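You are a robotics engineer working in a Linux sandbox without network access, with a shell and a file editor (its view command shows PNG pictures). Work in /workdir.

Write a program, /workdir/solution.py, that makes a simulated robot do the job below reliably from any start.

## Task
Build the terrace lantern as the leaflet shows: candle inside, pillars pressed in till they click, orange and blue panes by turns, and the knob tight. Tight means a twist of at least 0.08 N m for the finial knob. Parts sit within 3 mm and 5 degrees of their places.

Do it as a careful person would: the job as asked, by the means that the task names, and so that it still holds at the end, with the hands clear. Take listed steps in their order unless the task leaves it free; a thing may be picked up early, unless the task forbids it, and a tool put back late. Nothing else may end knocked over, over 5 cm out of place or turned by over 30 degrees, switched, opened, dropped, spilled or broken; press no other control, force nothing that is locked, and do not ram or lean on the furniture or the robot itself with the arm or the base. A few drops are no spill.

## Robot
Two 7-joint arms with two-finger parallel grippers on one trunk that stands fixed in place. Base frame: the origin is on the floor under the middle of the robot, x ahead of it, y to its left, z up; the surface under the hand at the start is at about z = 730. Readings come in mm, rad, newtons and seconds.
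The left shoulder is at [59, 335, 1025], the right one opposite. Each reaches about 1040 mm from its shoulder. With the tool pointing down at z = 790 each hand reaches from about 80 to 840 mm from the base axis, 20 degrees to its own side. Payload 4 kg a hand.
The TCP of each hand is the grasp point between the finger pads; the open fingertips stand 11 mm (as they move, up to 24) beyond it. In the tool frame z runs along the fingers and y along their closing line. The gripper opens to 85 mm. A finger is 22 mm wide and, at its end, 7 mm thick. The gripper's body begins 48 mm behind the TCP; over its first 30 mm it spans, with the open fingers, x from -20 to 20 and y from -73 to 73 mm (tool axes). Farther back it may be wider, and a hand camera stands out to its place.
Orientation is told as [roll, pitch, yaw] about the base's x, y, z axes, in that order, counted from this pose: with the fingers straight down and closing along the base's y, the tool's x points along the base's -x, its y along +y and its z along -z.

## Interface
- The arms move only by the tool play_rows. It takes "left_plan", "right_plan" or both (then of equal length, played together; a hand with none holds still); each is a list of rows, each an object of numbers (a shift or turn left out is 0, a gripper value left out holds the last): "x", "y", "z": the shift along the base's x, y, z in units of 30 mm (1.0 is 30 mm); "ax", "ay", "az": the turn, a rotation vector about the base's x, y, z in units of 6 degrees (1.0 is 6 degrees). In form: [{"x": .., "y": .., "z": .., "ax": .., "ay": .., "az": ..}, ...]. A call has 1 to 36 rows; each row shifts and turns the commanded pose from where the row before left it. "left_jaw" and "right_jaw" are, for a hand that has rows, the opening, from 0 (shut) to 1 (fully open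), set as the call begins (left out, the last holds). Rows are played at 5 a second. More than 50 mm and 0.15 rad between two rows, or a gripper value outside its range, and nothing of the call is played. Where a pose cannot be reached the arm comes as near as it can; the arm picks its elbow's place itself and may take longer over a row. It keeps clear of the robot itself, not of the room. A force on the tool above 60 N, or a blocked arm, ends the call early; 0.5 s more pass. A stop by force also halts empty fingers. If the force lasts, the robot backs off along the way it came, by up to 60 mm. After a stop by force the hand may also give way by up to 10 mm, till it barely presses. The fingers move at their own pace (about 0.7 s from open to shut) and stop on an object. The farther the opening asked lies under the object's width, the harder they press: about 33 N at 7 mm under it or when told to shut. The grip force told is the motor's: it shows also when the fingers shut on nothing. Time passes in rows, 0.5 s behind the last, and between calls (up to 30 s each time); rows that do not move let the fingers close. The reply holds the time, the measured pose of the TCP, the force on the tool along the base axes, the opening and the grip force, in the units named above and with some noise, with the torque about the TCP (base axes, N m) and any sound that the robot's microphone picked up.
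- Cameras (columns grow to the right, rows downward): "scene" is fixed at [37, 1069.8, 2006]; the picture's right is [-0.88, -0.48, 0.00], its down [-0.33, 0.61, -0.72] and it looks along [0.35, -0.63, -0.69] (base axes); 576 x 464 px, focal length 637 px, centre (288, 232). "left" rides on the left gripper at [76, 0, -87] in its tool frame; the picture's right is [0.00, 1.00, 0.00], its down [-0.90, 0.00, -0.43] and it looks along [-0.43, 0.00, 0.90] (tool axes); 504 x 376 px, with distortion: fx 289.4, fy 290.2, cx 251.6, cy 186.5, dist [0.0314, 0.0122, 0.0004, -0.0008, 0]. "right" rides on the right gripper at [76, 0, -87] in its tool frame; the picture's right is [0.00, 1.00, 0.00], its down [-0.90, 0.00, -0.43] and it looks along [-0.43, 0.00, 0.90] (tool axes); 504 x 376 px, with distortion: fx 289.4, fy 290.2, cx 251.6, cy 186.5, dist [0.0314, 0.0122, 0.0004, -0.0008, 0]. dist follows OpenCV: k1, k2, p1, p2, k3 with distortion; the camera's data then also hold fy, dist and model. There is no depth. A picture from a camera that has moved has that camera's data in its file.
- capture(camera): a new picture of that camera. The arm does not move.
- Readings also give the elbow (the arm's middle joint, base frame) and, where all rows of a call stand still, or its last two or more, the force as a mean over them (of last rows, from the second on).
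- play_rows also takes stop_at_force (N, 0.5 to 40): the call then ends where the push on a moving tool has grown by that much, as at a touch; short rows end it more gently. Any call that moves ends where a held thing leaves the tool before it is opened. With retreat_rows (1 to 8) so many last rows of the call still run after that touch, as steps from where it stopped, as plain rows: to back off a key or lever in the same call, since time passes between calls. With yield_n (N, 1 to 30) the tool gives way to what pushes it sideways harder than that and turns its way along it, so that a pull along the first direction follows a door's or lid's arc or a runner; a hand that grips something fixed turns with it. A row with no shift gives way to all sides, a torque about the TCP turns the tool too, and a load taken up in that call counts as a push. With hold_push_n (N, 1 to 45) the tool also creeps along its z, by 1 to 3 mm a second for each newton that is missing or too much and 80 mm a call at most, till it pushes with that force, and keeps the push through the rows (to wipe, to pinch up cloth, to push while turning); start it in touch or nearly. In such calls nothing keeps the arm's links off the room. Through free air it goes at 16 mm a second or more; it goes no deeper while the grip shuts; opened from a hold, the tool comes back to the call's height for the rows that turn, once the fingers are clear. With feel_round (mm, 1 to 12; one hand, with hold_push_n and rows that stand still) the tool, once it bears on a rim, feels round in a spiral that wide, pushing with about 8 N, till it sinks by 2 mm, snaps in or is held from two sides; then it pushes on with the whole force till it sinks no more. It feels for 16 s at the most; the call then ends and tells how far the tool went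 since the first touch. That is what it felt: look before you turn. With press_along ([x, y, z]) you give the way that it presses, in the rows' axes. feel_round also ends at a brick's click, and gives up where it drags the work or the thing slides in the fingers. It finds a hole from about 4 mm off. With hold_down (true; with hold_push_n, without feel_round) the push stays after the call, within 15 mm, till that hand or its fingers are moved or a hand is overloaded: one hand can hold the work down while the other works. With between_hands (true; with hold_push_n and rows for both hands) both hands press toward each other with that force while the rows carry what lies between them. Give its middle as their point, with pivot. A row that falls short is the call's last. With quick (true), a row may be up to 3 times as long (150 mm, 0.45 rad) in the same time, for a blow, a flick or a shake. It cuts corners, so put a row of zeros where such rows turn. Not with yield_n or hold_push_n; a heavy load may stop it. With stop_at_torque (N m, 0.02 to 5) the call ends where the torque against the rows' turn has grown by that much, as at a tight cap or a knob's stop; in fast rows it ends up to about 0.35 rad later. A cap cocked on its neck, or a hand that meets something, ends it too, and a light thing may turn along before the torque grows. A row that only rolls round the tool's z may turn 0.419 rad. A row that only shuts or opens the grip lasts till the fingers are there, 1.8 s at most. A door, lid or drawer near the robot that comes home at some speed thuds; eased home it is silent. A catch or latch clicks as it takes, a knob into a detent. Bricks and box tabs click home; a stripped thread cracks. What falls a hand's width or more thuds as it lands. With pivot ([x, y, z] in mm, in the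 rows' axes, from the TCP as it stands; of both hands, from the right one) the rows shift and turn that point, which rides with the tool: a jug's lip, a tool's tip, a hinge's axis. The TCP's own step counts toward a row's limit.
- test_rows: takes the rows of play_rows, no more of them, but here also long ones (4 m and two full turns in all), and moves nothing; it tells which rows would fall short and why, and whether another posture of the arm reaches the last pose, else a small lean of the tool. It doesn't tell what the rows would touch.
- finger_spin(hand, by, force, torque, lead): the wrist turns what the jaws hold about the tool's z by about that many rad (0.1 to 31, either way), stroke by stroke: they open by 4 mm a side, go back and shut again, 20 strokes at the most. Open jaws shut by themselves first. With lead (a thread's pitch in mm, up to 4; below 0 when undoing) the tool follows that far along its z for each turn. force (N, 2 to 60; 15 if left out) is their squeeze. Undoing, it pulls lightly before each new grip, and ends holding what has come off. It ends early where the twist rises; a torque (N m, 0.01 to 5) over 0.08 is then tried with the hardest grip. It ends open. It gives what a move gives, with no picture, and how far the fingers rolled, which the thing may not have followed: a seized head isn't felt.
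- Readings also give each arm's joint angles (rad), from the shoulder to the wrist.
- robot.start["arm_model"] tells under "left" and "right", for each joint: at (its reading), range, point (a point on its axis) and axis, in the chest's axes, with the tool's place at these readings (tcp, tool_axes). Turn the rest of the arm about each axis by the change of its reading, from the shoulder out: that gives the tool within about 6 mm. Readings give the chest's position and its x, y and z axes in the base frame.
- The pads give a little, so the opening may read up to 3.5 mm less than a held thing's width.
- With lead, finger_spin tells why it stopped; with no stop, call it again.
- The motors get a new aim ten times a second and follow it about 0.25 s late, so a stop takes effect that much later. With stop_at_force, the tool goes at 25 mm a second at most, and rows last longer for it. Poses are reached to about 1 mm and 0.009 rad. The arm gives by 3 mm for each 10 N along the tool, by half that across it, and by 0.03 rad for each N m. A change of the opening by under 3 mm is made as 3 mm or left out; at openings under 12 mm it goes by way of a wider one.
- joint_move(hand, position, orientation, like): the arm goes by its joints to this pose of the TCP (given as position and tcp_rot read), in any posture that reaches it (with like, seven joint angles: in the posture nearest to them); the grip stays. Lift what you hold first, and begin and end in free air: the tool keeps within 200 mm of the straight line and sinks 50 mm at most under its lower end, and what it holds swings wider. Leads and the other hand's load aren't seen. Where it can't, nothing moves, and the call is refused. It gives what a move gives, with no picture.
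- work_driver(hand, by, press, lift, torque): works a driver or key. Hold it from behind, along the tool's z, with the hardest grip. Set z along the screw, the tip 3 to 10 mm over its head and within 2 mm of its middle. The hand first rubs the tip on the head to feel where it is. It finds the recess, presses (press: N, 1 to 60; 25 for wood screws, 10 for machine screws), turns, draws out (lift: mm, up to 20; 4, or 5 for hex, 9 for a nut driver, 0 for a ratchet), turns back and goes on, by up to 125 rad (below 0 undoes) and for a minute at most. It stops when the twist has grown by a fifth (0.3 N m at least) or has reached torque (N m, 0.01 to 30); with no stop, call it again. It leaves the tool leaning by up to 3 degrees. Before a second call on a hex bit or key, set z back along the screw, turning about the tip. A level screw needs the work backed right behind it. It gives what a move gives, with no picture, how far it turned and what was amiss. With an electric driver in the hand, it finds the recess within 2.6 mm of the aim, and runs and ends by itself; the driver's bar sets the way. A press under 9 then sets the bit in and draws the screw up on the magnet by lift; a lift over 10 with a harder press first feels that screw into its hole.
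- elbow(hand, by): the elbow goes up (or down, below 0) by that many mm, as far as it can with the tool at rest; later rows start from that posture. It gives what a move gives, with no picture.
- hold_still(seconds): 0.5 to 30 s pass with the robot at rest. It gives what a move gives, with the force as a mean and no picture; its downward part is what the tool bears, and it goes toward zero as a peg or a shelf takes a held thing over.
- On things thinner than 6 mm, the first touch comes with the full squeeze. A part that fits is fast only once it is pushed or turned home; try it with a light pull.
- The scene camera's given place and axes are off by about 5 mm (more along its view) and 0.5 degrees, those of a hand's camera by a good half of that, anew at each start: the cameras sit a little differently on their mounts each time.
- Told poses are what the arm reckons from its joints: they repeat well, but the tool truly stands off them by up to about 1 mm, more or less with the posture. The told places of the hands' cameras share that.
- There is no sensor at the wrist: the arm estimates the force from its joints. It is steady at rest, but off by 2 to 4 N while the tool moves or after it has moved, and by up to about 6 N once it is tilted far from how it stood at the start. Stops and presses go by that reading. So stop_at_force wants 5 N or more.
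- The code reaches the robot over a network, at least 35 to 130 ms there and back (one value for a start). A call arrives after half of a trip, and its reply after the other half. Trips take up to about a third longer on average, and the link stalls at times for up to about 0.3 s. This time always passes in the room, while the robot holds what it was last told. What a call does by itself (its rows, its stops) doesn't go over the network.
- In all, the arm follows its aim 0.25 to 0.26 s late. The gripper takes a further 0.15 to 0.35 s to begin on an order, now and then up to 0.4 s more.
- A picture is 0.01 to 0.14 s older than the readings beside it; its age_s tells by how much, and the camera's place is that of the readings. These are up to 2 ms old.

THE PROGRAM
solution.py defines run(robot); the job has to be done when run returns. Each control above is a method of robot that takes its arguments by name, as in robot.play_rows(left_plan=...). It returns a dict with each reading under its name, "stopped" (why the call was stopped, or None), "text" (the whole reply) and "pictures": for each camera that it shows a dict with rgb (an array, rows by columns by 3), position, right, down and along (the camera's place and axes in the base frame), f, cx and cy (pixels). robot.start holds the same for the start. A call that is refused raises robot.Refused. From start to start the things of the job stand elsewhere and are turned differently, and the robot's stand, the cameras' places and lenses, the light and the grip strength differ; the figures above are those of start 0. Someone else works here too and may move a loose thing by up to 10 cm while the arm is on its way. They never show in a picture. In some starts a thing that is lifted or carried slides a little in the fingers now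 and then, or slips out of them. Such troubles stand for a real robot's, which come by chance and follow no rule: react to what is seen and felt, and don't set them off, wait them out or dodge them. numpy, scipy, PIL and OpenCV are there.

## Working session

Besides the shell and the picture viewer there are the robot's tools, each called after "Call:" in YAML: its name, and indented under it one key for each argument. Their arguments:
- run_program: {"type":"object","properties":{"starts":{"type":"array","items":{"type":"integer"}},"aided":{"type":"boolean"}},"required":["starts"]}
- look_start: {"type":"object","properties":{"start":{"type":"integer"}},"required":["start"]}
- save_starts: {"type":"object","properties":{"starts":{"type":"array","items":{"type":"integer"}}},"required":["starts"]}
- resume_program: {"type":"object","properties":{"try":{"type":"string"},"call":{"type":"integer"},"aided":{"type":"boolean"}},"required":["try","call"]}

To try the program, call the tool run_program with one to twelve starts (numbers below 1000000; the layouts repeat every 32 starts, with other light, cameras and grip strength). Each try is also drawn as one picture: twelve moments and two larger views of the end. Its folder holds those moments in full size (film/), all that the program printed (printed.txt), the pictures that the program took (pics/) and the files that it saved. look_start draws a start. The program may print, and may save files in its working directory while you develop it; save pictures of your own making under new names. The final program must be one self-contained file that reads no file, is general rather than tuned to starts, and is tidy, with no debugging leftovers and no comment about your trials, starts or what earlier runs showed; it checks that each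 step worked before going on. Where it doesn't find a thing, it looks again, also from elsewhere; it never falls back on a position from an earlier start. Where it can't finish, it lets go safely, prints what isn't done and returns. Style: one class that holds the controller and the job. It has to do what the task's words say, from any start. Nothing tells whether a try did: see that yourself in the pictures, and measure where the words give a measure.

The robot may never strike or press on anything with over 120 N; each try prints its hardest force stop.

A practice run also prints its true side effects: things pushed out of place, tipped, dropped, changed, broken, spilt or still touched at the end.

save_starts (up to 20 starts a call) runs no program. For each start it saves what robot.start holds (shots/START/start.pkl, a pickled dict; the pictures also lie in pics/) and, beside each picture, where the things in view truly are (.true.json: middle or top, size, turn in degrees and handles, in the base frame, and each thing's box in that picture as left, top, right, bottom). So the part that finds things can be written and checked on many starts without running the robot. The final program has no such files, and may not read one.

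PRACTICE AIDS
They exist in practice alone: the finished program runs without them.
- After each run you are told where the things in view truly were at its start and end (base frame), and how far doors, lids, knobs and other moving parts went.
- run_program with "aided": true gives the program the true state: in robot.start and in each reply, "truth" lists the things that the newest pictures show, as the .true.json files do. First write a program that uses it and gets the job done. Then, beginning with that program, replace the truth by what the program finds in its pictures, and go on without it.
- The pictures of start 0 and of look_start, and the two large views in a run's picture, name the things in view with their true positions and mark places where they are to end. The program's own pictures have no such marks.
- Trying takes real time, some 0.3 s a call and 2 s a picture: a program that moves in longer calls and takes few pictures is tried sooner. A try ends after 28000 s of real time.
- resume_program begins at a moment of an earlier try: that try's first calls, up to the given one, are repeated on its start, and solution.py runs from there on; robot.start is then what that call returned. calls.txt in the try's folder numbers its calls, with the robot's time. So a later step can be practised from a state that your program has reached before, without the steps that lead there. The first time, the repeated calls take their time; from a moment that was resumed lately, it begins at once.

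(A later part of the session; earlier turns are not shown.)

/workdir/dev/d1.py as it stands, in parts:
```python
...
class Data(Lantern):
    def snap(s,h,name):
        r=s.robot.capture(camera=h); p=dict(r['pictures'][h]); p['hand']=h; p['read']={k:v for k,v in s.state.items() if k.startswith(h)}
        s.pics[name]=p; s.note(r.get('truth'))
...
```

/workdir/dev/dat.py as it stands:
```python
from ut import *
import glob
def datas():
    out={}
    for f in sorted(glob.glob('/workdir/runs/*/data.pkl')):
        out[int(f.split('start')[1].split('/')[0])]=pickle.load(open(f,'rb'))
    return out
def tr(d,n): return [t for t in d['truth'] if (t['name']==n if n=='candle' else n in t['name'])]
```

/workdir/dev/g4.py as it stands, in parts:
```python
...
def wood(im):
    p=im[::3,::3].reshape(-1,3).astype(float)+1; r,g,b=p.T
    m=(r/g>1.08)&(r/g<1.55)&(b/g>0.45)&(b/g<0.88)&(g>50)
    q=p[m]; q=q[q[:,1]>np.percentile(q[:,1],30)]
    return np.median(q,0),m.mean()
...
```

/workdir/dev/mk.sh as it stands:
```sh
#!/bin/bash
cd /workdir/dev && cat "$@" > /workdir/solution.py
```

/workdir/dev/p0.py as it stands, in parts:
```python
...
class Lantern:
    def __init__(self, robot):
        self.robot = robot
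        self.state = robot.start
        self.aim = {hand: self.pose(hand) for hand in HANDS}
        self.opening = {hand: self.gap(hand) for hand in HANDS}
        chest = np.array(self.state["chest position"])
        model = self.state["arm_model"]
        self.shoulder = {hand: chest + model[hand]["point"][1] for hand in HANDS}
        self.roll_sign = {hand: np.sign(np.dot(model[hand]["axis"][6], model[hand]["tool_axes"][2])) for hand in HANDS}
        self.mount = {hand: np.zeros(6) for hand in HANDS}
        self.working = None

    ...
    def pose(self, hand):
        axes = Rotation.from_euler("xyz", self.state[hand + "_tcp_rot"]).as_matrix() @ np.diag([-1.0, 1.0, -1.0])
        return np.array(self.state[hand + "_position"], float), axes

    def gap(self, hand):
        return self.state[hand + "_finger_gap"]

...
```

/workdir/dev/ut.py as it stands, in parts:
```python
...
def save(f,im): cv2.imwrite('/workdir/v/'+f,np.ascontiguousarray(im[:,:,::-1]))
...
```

View /workdir/v/a.png

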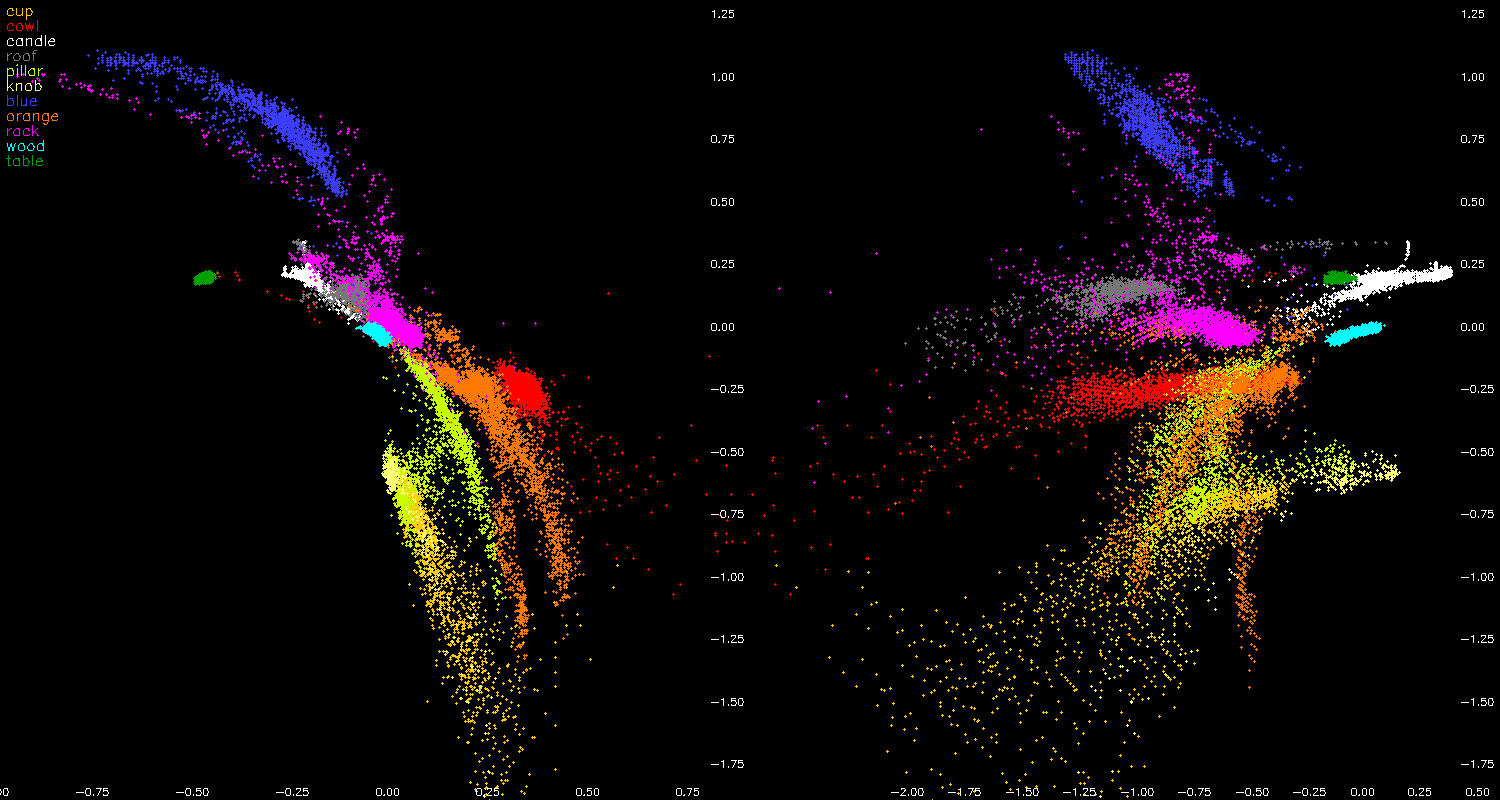

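```bash
cd /workdir/dev
cat > q0.py <<'E'
"""Builds the terrace lantern in the leaflet's order: cup, candle, pillars, panes, roof, cowl, knob."""
from types import SimpleNamespace

import cv2
import numpy as np
from scipy.ndimage import map_coordinates
from scipy.optimize import least_squares
from scipy.spatial.transform import Rotation

HANDS = ("left", "right")
X, Y, UP = np.eye(3)
BOARD = 745.0                           # height of the work board's top
CAMERA = np.array([76.0, 0.0, -87.0])   # the hand camera in the tool frame
WRIST = 309.5                           # from the TCP back to the wrist
REACH = 729.0                           # from the shoulder to the wrist, at most
RING, APOTHEM, RIM = 58.0, 50.2, 764.5  # the base: radius of its sockets and slots, height of their rim


def turn(axis, degrees):
    return Rotation.from_rotvec(np.radians(degrees) * np.asarray(axis, float)).as_matrix()


def heading(degrees):
    return np.array([np.cos(np.radians(degrees)), np.sin(np.radians(degrees)), 0.0])


def bearing(vector):
    return np.degrees(np.arctan2(vector[1], vector[0]))


def wrap(degrees, period=360):
    return (degrees + period / 2) % period - period / 2


def at(point, z):
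    return np.array([point[0], point[1], z], float)


def tool(yaw, lean):
    """Tool axes with the fingers leaning towards `yaw` and the camera on their upper side."""
    return turn(UP, yaw) @ turn(Y, -lean) @ np.diag([1.0, -1.0, -1.0])


def rings(*levels, sides=24):
    """Corners of a convex body made of (radius, height) rings round the z axis."""
    return np.array([radius * heading(360 * (k + 0.5) / sides) + z * UP for radius, z in levels for k in range(sides)])


def slab(x, y, z):
    return np.array([[i * x, j * y, k * z] for i in (-1, 1) for j in (-1, 1) for k in (-1, 1)], float)


# The kit: colour, convex pieces about the middle, period of the turn about z (0 if round), and the ways
# in which a part may rest, as (height of the middle, tilt, slack in height, slack in tilt).
KIT = {
    "base": ("dark", [rings((69, -10), (69, -6), (63, 9.5), sides=6)], 60, [(755, 0, 0, 0)]),
    "cup": ("brass", [rings((20, -11), (20, 11))], 0, [(756, 0, 0, 0), (750.5, 38, 1.5, 6)]),
    "candle": ("wax", [rings((15, -25), (15, 25))], 0, [(770, 0, 0, 0)]),
    "pillar": ("brass", [rings((4.4, -39), (4.8, 51.5), sides=12)], 0, [(799.5, 0, 0, 0)]),
    "orange": ("orange", [slab(23, 1.5, 52)], 180, [(797, 0, 0, 0)]),
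    "blue": ("blue", [slab(23, 1.5, 52)], 180, [(797, 0, 0, 0)]),
    "roof": ("dark", [rings((69.3, -41), (69.3, -32.5), sides=6)], 60, [(786, 0, 0, 0)]),
    "cowl": ("copper", [rings((22, -4.5), (22, -1), (6.5, 4.5))], 0, [(749.5, 0, 0, 0), (746, 35, 2, 7)]),
    "knob": ("brass", [rings((7, -6.2), (12, -2.2), (12, 8.2), (3, 16.2)), rings((6.8, -16.2), (6.8, -6.2))], 0,
             [(757, 90, 0, 0)]),
}


class Trouble(Exception):
    """A step that did not work."""


class Lantern:
    def __init__(self, robot):
        self.robot = robot
        self.state = robot.start
        self.aim = {hand: self.pose(hand) for hand in HANDS}
        model = self.state["arm_model"]
        self.shoulder = {hand: np.add(self.state["chest position"], model[hand]["point"][1]) for hand in HANDS}
        self.roll_sign = {hand: np.sign(np.dot(model[hand]["axis"][6], model[hand]["tool_axes"][2])) for hand in HANDS}
        self.mount = {hand: np.zeros(6) for hand in HANDS}
        self.wood = {}
        self.working = None
E
cat > q2.py <<'E'

    # ------------------------------------------------------------------ seeing

    @staticmethod
    def body(opening):
        """The hand as balls (x, y, z, radius) in the tool frame."""
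        tip, side = Lantern.fingertip(opening), opening / 2
        finger = [(x, side + 4, tip - z, 5.5) for x in (-6, 6) for z in (5.5, 13, 21)]
        finger += [(0, side + 8, tip - 32, 13), (0, side + 12, tip - 46, 16), (0, 40 + opening / 7, -60, 22), (0, 18, -72, 26)]
        balls = finger + [(x, -y, z, r) for x, y, z, r in finger]
        balls += [(0, 0, z, 43) for z in range(-105, -320, -35)]
        return np.array(balls + [(82, 0, -100, 30), (55, 25, -155, 30), (55, -25, -155, 30)], float)

    @staticmethod
    def fingertip(opening):
        """How far the fingertips stand beyond the TCP."""
        return np.interp(opening, [0, 24, 40, 46, 60, 85], [24, 23.6, 22.2, 21.3, 18.6, 11])

    def see(self, hand):
        return self.develop(hand, self.robot.capture(camera=hand)["pictures"][hand], self.gap(hand))

    def develop(self, hand, shot, opening):
        """Turns a picture into maps of the kit's colours, which are judged against the board's wood."""
        lens = np.array([[shot["f"], 0, shot["cx"]], [0, shot.get("fy", shot["f"]), shot["cy"]], [0, 0, 1]])
        bend = np.array(shot.get("dist", np.zeros(5)), float)
        rgb = cv2.GaussianBlur(cv2.undistort(shot["rgb"].astype(np.float32), lens, bend), (0, 0), 0.6)
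        free = cv2.undistort(np.ones(rgb.shape[:2], np.float32), lens, bend)
        lookout = np.array([[0, 1, 0], [-0.903, 0, -0.43], [-0.43, 0, 0.903]])
        for ball in self.body(opening)[:20]:
            sphere = np.vstack([rings((ball[3] + 2, 0), sides=12) @ turn(axis, 90) for axis in np.eye(3)])
            seen = (sphere + ball[:3] - CAMERA) @ lookout.T @ lens.T
            cv2.fillConvexPoly(free, cv2.convexHull((seen[:, :2] / seen[:, 2:]).astype(np.int32)), 0)
        red, green, blue = (rgb[::3, ::3] + 1).reshape(-1, 3).T
        woody = (red > 1.08 * green) & (red < 1.5 * green) & (blue > 0.5 * green) & (blue < 0.88 * green) & (green > 80)
        if woody.mean() > 0.08 or hand not in self.wood:
            sample = np.c_[red, green, blue][woody] if woody.any() else np.array([[185, 150, 105]])
            self.wood[hand] = np.median(sample[sample[:, 1] >= np.percentile(sample[:, 1], 30)], axis=0)
        logs = np.log((rgb + 3) / (self.wood[hand] + 2)).astype(np.float32)
        light = logs[..., 1]
        warm, cool = logs[..., 0] - light, logs[..., 2] - light
        hue = warm + 0.12 * cool

        def ramp(value, low, high):
            return np.clip((value - low) / (high - low), 0, 1)

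        maps = {
            "brass": ramp(cool, -0.08, -0.4) * ramp(hue, 0.23, 0.16),
            "orange": ramp(cool, -0.03, -0.2) * ramp(hue, 0.08, 0.18),
            "copper": ramp(hue, 0.08, 0.3) * ramp(cool, -0.75, -0.5),
            "blue": ramp(cool, 0.3, 0.6),
            "wax": ramp(cool, 0.04, 0.17) * ramp(warm, -0.36, -0.26) * ramp(light, -0.6, -0.35),
            "dark": ramp(np.exp(logs[..., 0]), 0.7, 0.4) * ramp(cool, -0.25, -0.1) * ramp(cool, 0.55, 0.4),
            "light": np.exp(light),
        }
        left, _, right = np.linalg.svd(np.c_[shot["right"], shot["down"], shot["along"]])
        return SimpleNamespace(hand=hand, lens=lens, axes=left @ right, place=np.array(shot["position"], float),
                               maps=maps, free=(free > 0.99).astype(np.float32))

    def projection(self, view, mount=None):
        mount = self.mount[view.hand] if mount is None else mount
        axes = view.axes @ Rotation.from_rotvec(mount[3:]).as_matrix()
        return view.lens @ axes.T @ np.c_[np.eye(3), -(view.place + view.axes @ mount[:3])]

    @staticmethod
    def project(matrix, points):
        seen = points @ matrix[:, :3].T + matrix[:, 3]
        return seen[..., :2] / np.maximum(seen[..., 2:], 1.0)

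    @staticmethod
    def sample(image, pixels):
        return map_coordinates(image, [pixels[..., 1], pixels[..., 0]], order=1, mode="constant")

    def outline(self, matrix, pieces, spacing):
        """Points of convex pieces that lie on their common silhouette, with its outward normals in the picture."""
        flats = [self.project(matrix, piece).astype(np.float32) for piece in pieces]
        orders = [cv2.convexHull(flat, returnPoints=False)[:, 0] for flat in flats]
        points, normals = [], []
        for piece, flat, order in zip(pieces, flats, orders):
            loop = np.r_[order, order[0]]
            sides = np.diff(flat[loop], axis=0)
            ends = np.r_[0, np.cumsum(np.linalg.norm(sides, axis=1) + 1e-6)]
            marks = np.linspace(0, ends[-1], int(np.clip(ends[-1] / spacing, 16, 160)), endpoint=False) + 0.01
            side = np.minimum(np.searchsorted(ends, marks) - 1, len(sides) - 1)
            length = np.diff(ends)[side, None]
            share = (marks - ends[side])[:, None] / length
            mine = piece[loop[side]] * (1 - share) + piece[loop[side + 1]] * share
            outward = sides[side] @ np.array([[0, -1], [1, 0]]) / length
            keep = np.ones(len(mine), bool)
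            for other, other_order in zip(flats, orders):
                if other is not flat:
                    probes = (self.project(matrix, mine) + 2 * outward).tolist()
                    keep &= [cv2.pointPolygonTest(other[other_order], probe, False) < 0 for probe in probes]
            points.append(mine[keep])
            normals.append(outward[keep])
        return np.vstack(points), np.vstack(normals)

    def edges(self, view, part, span):
        """Where the part's colour ends near its expected outline: points, normals, offsets in pixels, strengths."""
        matrix = self.projection(view)
        points, normals = self.outline(matrix, [part.place + piece @ part.axes.T for piece in part.pieces], 2.5)
        offsets = np.arange(-span - 2, span + 2.1, 0.5)
        pixels = self.project(matrix, points)[:, None] + offsets[:, None] * normals[:, None]
        profile = self.sample(view.maps[part.colour], pixels)
        total = np.cumsum(np.c_[np.zeros(len(profile)), profile], axis=1)
        drop = (total[:, 4:-5] - total[:, :-9] - total[:, 9:] + total[:, 5:-4]) / 4
        best = np.argmax(drop * (1 - 0.5 * (offsets[4:-4] / span) ** 2), axis=1)
        window = np.maximum(drop, 0) ** 4 * (np.abs(np.arange(drop.shape[1]) - best[:, None]) <= 3) + 1e-12
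        seen = self.sample(view.free, pixels).min(axis=1) > 0.99
        strength = np.clip(drop[np.arange(len(drop)), best], 0, 1)
        return SimpleNamespace(matrix=matrix, points=points[seen], normals=normals[seen], share=seen.mean(),
                               offset=(window @ offsets[4:-4] / window.sum(axis=1))[seen], strength=strength[seen])

    def fit(self, guess, views, spans=(12, 8, 5, 3, 2.5)):
        """Moves a part till its outline lies on its colour's edges. Its score tells how much of the outline does."""
        part = SimpleNamespace(**vars(guess))
        slack = np.r_[30, 30, part.slack[0], np.radians([part.slack[1], part.slack[1], 40 * part.turns])] + 1e-4
        moved, swell = np.zeros(6), 0.0
        for span in spans:
            rows, offsets, weights = [np.zeros((0, 7))], [[]], [[]]
            for view in views:
                edge = self.edges(view, part, span)
                pixels, arms = self.project(edge.matrix, edge.points), edge.points - part.place
                ways = [np.broadcast_to(axis, arms.shape) for axis in np.eye(3)] + [np.cross(axis, arms) for axis in np.eye(3)]
                slopes = [np.sum((self.project(edge.matrix, edge.points + 1e-3 * way) - pixels) * edge.normals, 1) for way in ways]
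                rows.append(np.c_[1e3 * np.array(slopes).T, np.ones(len(arms))])
                offsets.append(edge.offset)
                weights.append(edge.strength ** 2)
            rows, offsets, weights = np.vstack(rows), np.concatenate(offsets), np.concatenate(weights)
            prior = np.r_[slack, 0.3] ** -2.0
            step, misfit = np.zeros(7), offsets - swell
            for width in (span / 2, span / 4, 0.4 + span / 10):
                weighted = rows.T * weights / (1 + (misfit / width) ** 2)
                step = np.linalg.solve(weighted @ rows + np.diag(prior), weighted @ offsets - prior * np.r_[moved, 0])
                misfit = offsets - rows @ step
            moved, swell = moved + step[:6], step[6]
            part.place, part.axes = part.place + step[:3], Rotation.from_rotvec(step[3:6]).as_matrix() @ part.axes
        part.scores = []
        for view in views:
            edge = self.edges(view, part, 2.5)
            hits = np.minimum(edge.strength / 0.35, 1) * (np.abs(edge.offset - np.clip(swell, -1, 1)) < 1.3)
            part.scores.append(hits.mean() if edge.share > 0.5 else 0.0)
        part.score = max(part.scores)
        return part

    @staticmethod
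    def part(kind, place, yaw=0.0, rest=0):
        """A part of the kit in one of its ways of resting; a tilted one leans its top towards `yaw`."""
        colour, pieces, period, rests = KIT[kind]
        height, tilt, *slack = rests[rest]
        return SimpleNamespace(kind=kind, colour=colour, pieces=pieces, rest=rest, slack=slack, turns=bool(period or tilt),
                               place=at(place, height), axes=turn(UP, yaw) @ turn(Y, tilt), score=0.0)

    def search(self, kind, views, count=1):
        """The best places of a kind of part in these views, as many as are asked for and found."""
        colour, pieces, period, rests = KIT[kind]
        corner, cell, size = np.array([440.0, -480.0]), 3.0, (190, 350)
        matrices = [self.projection(view) for view in views]
        found = []
        for rest, (_, tilt, *_) in enumerate(rests):
            yaws = [180] if 0 < tilt < 90 else range(0, 360, 45) if tilt else range(0, period or 1, 20)
            covers = []
            for yaw in yaws:
                model = self.part(kind, corner, yaw, rest)
                corners = np.vstack(pieces)
                inner = corners[np.linspace(0, len(corners) - 1, 8).astype(int)]
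                total, looks = np.zeros(size[::-1], np.float32), np.full(size[::-1], 1.0, np.float32)
                for point in model.place + np.vstack([0.75 * inner, 0.3 * inner]) @ model.axes.T:
                    grid = np.c_[np.r_[cell * X, 0], np.r_[cell * Y, 0], np.r_[point, 1]]
                    for view, matrix in zip(views, matrices):
                        both = np.dstack([view.maps[colour] * view.free, view.free])
                        seen = cv2.warpPerspective(both, matrix @ grid, size, flags=cv2.INTER_LINEAR | cv2.WARP_INVERSE_MAP)
                        total, looks = total + seen[..., 0], looks + seen[..., 1]
                covers.append(cv2.GaussianBlur(total / (looks + 4), (0, 0), 0.8))
            cover, best_yaw = np.max(covers, axis=0), np.argmax(covers, axis=0)
            for _ in range(count + 7):
                _, peak, _, (column, row) = cv2.minMaxLoc(cover)
                if peak < 0.3:
                    break
                cv2.circle(cover, (column, row), int(max(18, 0.8 * np.ptp(corners[:, 1])) / cell), 0, -1)
                yaw = yaws[best_yaw[row, column]]
                for yaw in (yaw, yaw + 180)[:1 + (tilt == 90)]:
                    found.append(self.fit(self.part(kind, corner + cell * np.array([column, row]), yaw, rest), views))
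        chosen = []
        for part in sorted(found, key=lambda part: -np.mean(sorted(part.scores)[-2:])):
            if part.score > 0.55 and all(np.linalg.norm(part.place - other.place) > 20 for other in chosen):
                chosen.append(part)
        return chosen[:count]
E
cat > off.py <<'E'
from dat import *
import time
ns={}
exec(''.join(open('/workdir/dev/'+f).read() for f in ('q0.py','q1.py','q2.py','q3.py','q4.py') if glob.glob('/workdir/dev/'+f)),ns)
globals().update({k:v for k,v in ns.items() if not k.startswith('__')})
def lantern():
    L=Lantern.__new__(Lantern); L.mount={h:np.zeros(6) for h in HANDS}; L.wood={}; L.working=None
    L.shoulder={'left':np.array([59.,335,1025]),'right':np.array([59.,-335,1025])}
    return L
def views(L,d,names=None):
    V={}
    for n,p in d['pics'].items():
        if names and n not in names: continue
        v=L.develop(p['hand'],p,p['read'][p['hand']+'_finger_gap']); v.rgb=cv2.undistort(p['rgb'],v.lens,np.array(p['dist'],float)); v.name=n; V[n]=v
    return V
def draw(L,v,parts,sc=1,crop=None,img=None):
    im=v.rgb.copy() if img is None else cv2.cvtColor((255*np.clip(v.maps[img],0,1)).astype(np.uint8),cv2.COLOR_GRAY2RGB)
    im[v.free<0.5]=(im[v.free<0.5]*0.6+np.array([0,0,60])).astype(np.uint8)
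    M=L.projection(v); o=np.zeros(2)
    if crop:
        c=L.project(M,parts[0].place); o=np.round(c-crop).astype(int); im=cv2.getRectSubPix(im,(2*crop+1,2*crop+1),tuple(map(float,o+crop)))
    im=cv2.resize(im,None,fx=sc,fy=sc,interpolation=cv2.INTER_CUBIC)
    for p in parts:
        pts,_=L.outline(M,[p.place+q@p.axes.T for q in p.pieces],2.5)
        for u in ((L.project(M,pts)-o+0.5)*sc-0.5): cv2.circle(im,tuple(np.round(u).astype(int)),0 if sc<2 else 1,(0,255,0),-1)
    return np.ascontiguousarray(im[::-1,::-1])
E
cat > g5.py <<'E'
from off import *
D=datas(); L=lantern(); V=views(L,D[109])
ims=[]
for n in ('left_survey','right_survey','pane2'):
    v=V[n]; m=v.maps
    a=np.dstack([m['orange'],m['brass'],m['blue']]); b=np.dstack([m['copper'],m['wax'],m['dark']])
    ims+= [draw(L,v,[])]+[(255*x[::-1,::-1]).astype(np.uint8) for x in (a,b)]
save('a.png',grid(ims,3))
E
python g5.py
```

```text
(no output)
```

View /workdir/v/a.png

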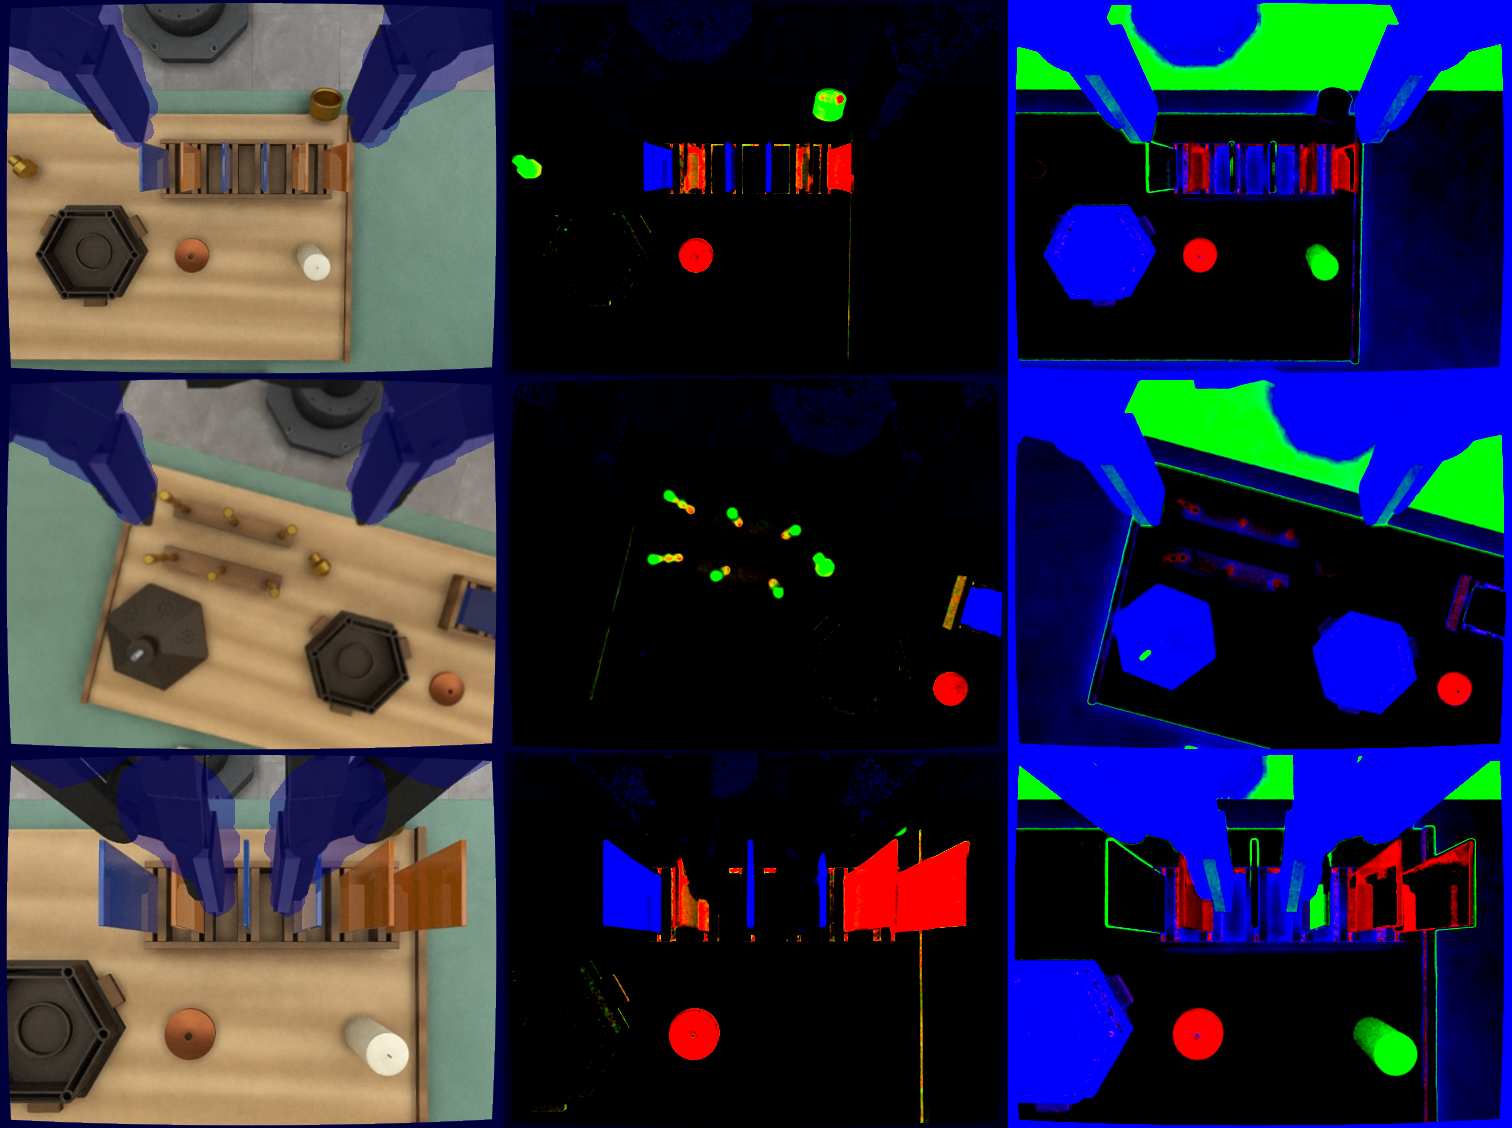

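```bash
cd /workdir/dev; ls -la; cat q0.py; cat p0.py
```

```text
total 128
drwxr-xr-x 2 agent agent  4096 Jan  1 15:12 .
drwxr-xr-x 8 agent agent  4096 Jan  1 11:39 ..
-rw-r--r-- 1 agent agent   216 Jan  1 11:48 cal1.npy
-rw-r--r-- 1 agent agent  3275 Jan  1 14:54 d1.py
-rw-r--r-- 1 agent agent   303 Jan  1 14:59 dat.py
-rw-r--r-- 1 agent agent  1190 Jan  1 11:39 e1.py
-rw-r--r-- 1 agent agent  1318 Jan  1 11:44 e2.py
-rw-r--r-- 1 agent agent  2377 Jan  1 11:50 e3.py
-rw-r--r-- 1 agent agent  1960 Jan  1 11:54 e4.py
-rw-r--r-- 1 agent agent  3358 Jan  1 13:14 e5.py
-rw-r--r-- 1 agent agent  2009 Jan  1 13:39 e6.py
-rw-r--r-- 1 agent agent  3737 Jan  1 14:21 e7.py
-rw-r--r-- 1 agent agent  3361 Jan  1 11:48 g1.py
-rw-r--r-- 1 agent agent   957 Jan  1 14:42 g2.py
-rw-r--r-- 1 agent agent   358 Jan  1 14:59 g3.py
-rw-r--r-- 1 agent agent  3180 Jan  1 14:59 g4.py
-rw-r--r-- 1 agent agent   340 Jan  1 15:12 g5.py
-rwxr-xr-x 1 agent agent   110 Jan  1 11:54 last.sh
-rw-r--r-- 1 agent agent  3681 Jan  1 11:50 lib0.py
-rw-r--r-- 1 agent agent  3974 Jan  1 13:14 lib1.py
-rwxr-xr-x 1 agent agent    63 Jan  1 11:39 mk.sh
-rw-r--r-- 1 agent agent  1495 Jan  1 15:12 off.py
-rw-r--r-- 1 agent agent  5126 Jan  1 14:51 p0.py
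-rw-r--r-- 1 agent agent  3428 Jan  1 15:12 q0.py
-rw-r--r-- 1 agent agent 11731 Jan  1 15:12 q2.py
-rw-r--r-- 1 agent agent   896 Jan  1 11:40 sheet.py
-rw-r--r-- 1 agent agent  4317 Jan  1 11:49 ut.py
"""Builds the terrace lantern in the leaflet's order: cup, candle, pillars, panes, roof, cowl, knob."""
from types import SimpleNamespace

import cv2
import numpy as np
from scipy.ndimage import map_coordinates
from scipy.optimize import least_squares
from scipy.spatial.transform import Rotation

HANDS = ("left", "right")
X, Y, UP = np.eye(3)
BOARD = 745.0                           # height of the work board's top
CAMERA = np.array([76.0, 0.0, -87.0])   # the hand camera in the tool frame
WRIST = 309.5                           # from the TCP back to the wrist
REACH = 729.0                           # from the shoulder to the wrist, at most
RING, APOTHEM, RIM = 58.0, 50.2, 764.5  # the base: radius of its sockets and slots, height of their rim


def turn(axis, degrees):
    return Rotation.from_rotvec(np.radians(degrees) * np.asarray(axis, float)).as_matrix()


def heading(degrees):
    return np.array([np.cos(np.radians(degrees)), np.sin(np.radians(degrees)), 0.0])


def bearing(vector):
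    return np.degrees(np.arctan2(vector[1], vector[0]))


def wrap(degrees, period=360):
    return (degrees + period / 2) % period - period / 2


def at(point, z):
    return np.array([point[0], point[1], z], float)


def tool(yaw, lean):
    """Tool axes with the fingers leaning towards `yaw` and the camera on their upper side."""
    return turn(UP, yaw) @ turn(Y, -lean) @ np.diag([1.0, -1.0, -1.0])


def rings(*levels, sides=24):
    """Corners of a convex body made of (radius, height) rings round the z axis."""
    return np.array([radius * heading(360 * (k + 0.5) / sides) + z * UP for radius, z in levels for k in range(sides)])


def slab(x, y, z):
    return np.array([[i * x, j * y, k * z] for i in (-1, 1) for j in (-1, 1) for k in (-1, 1)], float)


# The kit: colour, convex pieces about the middle, period of the turn about z (0 if round), and the ways
# in which a part may rest, as (height of the middle, tilt, slack in height, slack in tilt).
KIT = {
    "base": ("dark", [rings((69, -10), (69, -6), (63, 9.5), sides=6)], 60, [(755, 0, 0, 0)]),
    "cup": ("brass", [rings((20, -11), (20, 11))], 0, [(756, 0, 0, 0), (750.5, 38, 1.5, 6)]),
    "candle": ("wax", [rings((15, -25), (15, 25))], 0, [(770, 0, 0, 0)]),
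    "pillar": ("brass", [rings((4.4, -39), (4.8, 51.5), sides=12)], 0, [(799.5, 0, 0, 0)]),
    "orange": ("orange", [slab(23, 1.5, 52)], 180, [(797, 0, 0, 0)]),
    "blue": ("blue", [slab(23, 1.5, 52)], 180, [(797, 0, 0, 0)]),
    "roof": ("dark", [rings((69.3, -41), (69.3, -32.5), sides=6)], 60, [(786, 0, 0, 0)]),
    "cowl": ("copper", [rings((22, -4.5), (22, -1), (6.5, 4.5))], 0, [(749.5, 0, 0, 0), (746, 35, 2, 7)]),
    "knob": ("brass", [rings((7, -6.2), (12, -2.2), (12, 8.2), (3, 16.2)), rings((6.8, -16.2), (6.8, -6.2))], 0,
             [(757, 90, 0, 0)]),
}


class Trouble(Exception):
    """A step that did not work."""


class Lantern:
    def __init__(self, robot):
        self.robot = robot
        self.state = robot.start
        self.aim = {hand: self.pose(hand) for hand in HANDS}
        model = self.state["arm_model"]
        self.shoulder = {hand: np.add(self.state["chest position"], model[hand]["point"][1]) for hand in HANDS}
        self.roll_sign = {hand: np.sign(np.dot(model[hand]["axis"][6], model[hand]["tool_axes"][2])) for hand in HANDS}
        self.mount = {hand: np.zeros(6) for hand in HANDS}
        self.wood = {}
        self.working = None
"""Builds the terrace lantern: cup, candle, pillars, panes, roof, cowl and knob, in the leaflet's order."""
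from types import SimpleNamespace

import cv2
import numpy as np
from scipy.optimize import least_squares
from scipy.spatial.transform import Rotation

HANDS = ("left", "right")
X, Y, UP = np.eye(3)
BOARD = 745.0                       # height of the board's top
CAMERA = np.array([76.0, 0.0, -87.0])   # the hand camera in the tool frame
WRIST = 309.5                       # from the TCP back to the wrist
REACH = 729.0                       # from the shoulder to the wrist, at most


def turn(axis, degrees):
    return Rotation.from_rotvec(np.radians(degrees) * np.asarray(axis, float)).as_matrix()


def heading(degrees):
    return turn(UP, degrees) @ X


def bearing(vector):
    return np.degrees(np.arctan2(vector[1], vector[0]))


def tool(yaw, lean):
    """Tool axes with the fingers leaning towards `yaw` and the camera on their upper side."""
    return turn(UP, yaw) @ turn(Y, -lean) @ np.diag([1.0, -1.0, -1.0])


def at(point, z):
    return np.array([point[0], point[1], z], float)


class Trouble(Exception):
    """A step that did not work."""


class Lantern:
    def __init__(self, robot):
        self.robot = robot
        self.state = robot.start
        self.aim = {hand: self.pose(hand) for hand in HANDS}
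        self.opening = {hand: self.gap(hand) for hand in HANDS}
        chest = np.array(self.state["chest position"])
        model = self.state["arm_model"]
        self.shoulder = {hand: chest + model[hand]["point"][1] for hand in HANDS}
        self.roll_sign = {hand: np.sign(np.dot(model[hand]["axis"][6], model[hand]["tool_axes"][2])) for hand in HANDS}
        self.mount = {hand: np.zeros(6) for hand in HANDS}
        self.working = None

    # ------------------------------------------------------------------ moving

    def pose(self, hand):
        axes = Rotation.from_euler("xyz", self.state[hand + "_tcp_rot"]).as_matrix() @ np.diag([-1.0, 1.0, -1.0])
        return np.array(self.state[hand + "_position"], float), axes

    def gap(self, hand):
        return self.state[hand + "_finger_gap"]

    def play(self, hand, steps, opening=None, touching=False, **options):
        """Plays steps (shift in mm, turn in rad) and keeps track of the commanded pose. True if they ran out."""
        if opening is not None:
            options[hand + "_jaw"] = float(np.clip(opening / 85, 0, 1))
            self.opening[hand] = opening
        for first in range(0, len(steps), 36):
            chunk = np.array(steps[first:first + 36])
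            rows = np.c_[chunk[:, :3] / 30, np.degrees(chunk[:, 3:]) / 6].tolist()
            plan = [dict(zip(("x", "y", "z", "ax", "ay", "az"), row)) for row in rows]
            self.state = self.robot.play_rows(**{hand + "_plan": plan}, **options)
            place, axes = self.aim[hand]
            for step in chunk:
                place, axes = place + step[:3], Rotation.from_rotvec(step[3:]).as_matrix() @ axes
            now, now_axes = self.aim[hand] = self.pose(hand)
            if self.state["stopped"] or "out of reach" in self.state["text"] or "hold_push_n" in options:
                return False
            if not touching:
                share = 0.2 if np.linalg.norm(now - place) < 1.8 else 1.0
                error = Rotation.from_matrix(now_axes @ axes.T).as_rotvec()
                place, axes = place + share * (now - place), Rotation.from_rotvec(share * error).as_matrix() @ axes
            self.aim[hand] = place, axes
        return True

    def steps(self, start, end, stride=40.0, swing=0.13):
        shift = end[0] - start[0]
        angle = Rotation.from_matrix(end[1] @ start[1].T).as_rotvec()
        count = int(max(1, np.ceil(np.linalg.norm(shift) / stride), np.ceil(np.linalg.norm(angle) / swing)))
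        return [np.r_[shift, angle] / count] * count

    def go(self, hand, place, axes=None, opening=None, stride=40.0, rest=1, **options):
        end = np.array(place, float), self.aim[hand][1] if axes is None else axes
        return self.play(hand, self.steps(self.aim[hand], end, stride) + [np.zeros(6)] * rest, opening, **options)

    def shift(self, hand, by, **options):
        return self.go(hand, self.aim[hand][0] + by, **options)

    def roll(self, hand, degrees, **options):
        count = int(np.ceil(abs(degrees) / 23))
        step = np.r_[0, 0, 0, self.aim[hand][1][:, 2] * np.radians(degrees / count)]
        return self.play(hand, [step] * count + [np.zeros(6)], **options)

    def flip(self, hand):
        """Rolls the hand by half a turn, the way on which the last joint has room."""
        return self.roll(hand, -180 * self.roll_sign[hand] * (np.sign(self.state[hand + "_joint angles"][6]) or 1))

    def park(self, hand):
        place = self.aim[hand][0]
        self.go(hand, at(place, max(place[2], 1000)), rest=0)
        self.go(hand, [430, 400 if hand == "left" else -400, 1010], tool(0, 15), opening=85, rest=0)

    def use(self, hand):
        if self.working not in (None, hand):
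            self.park(self.working)
        self.working = hand
```

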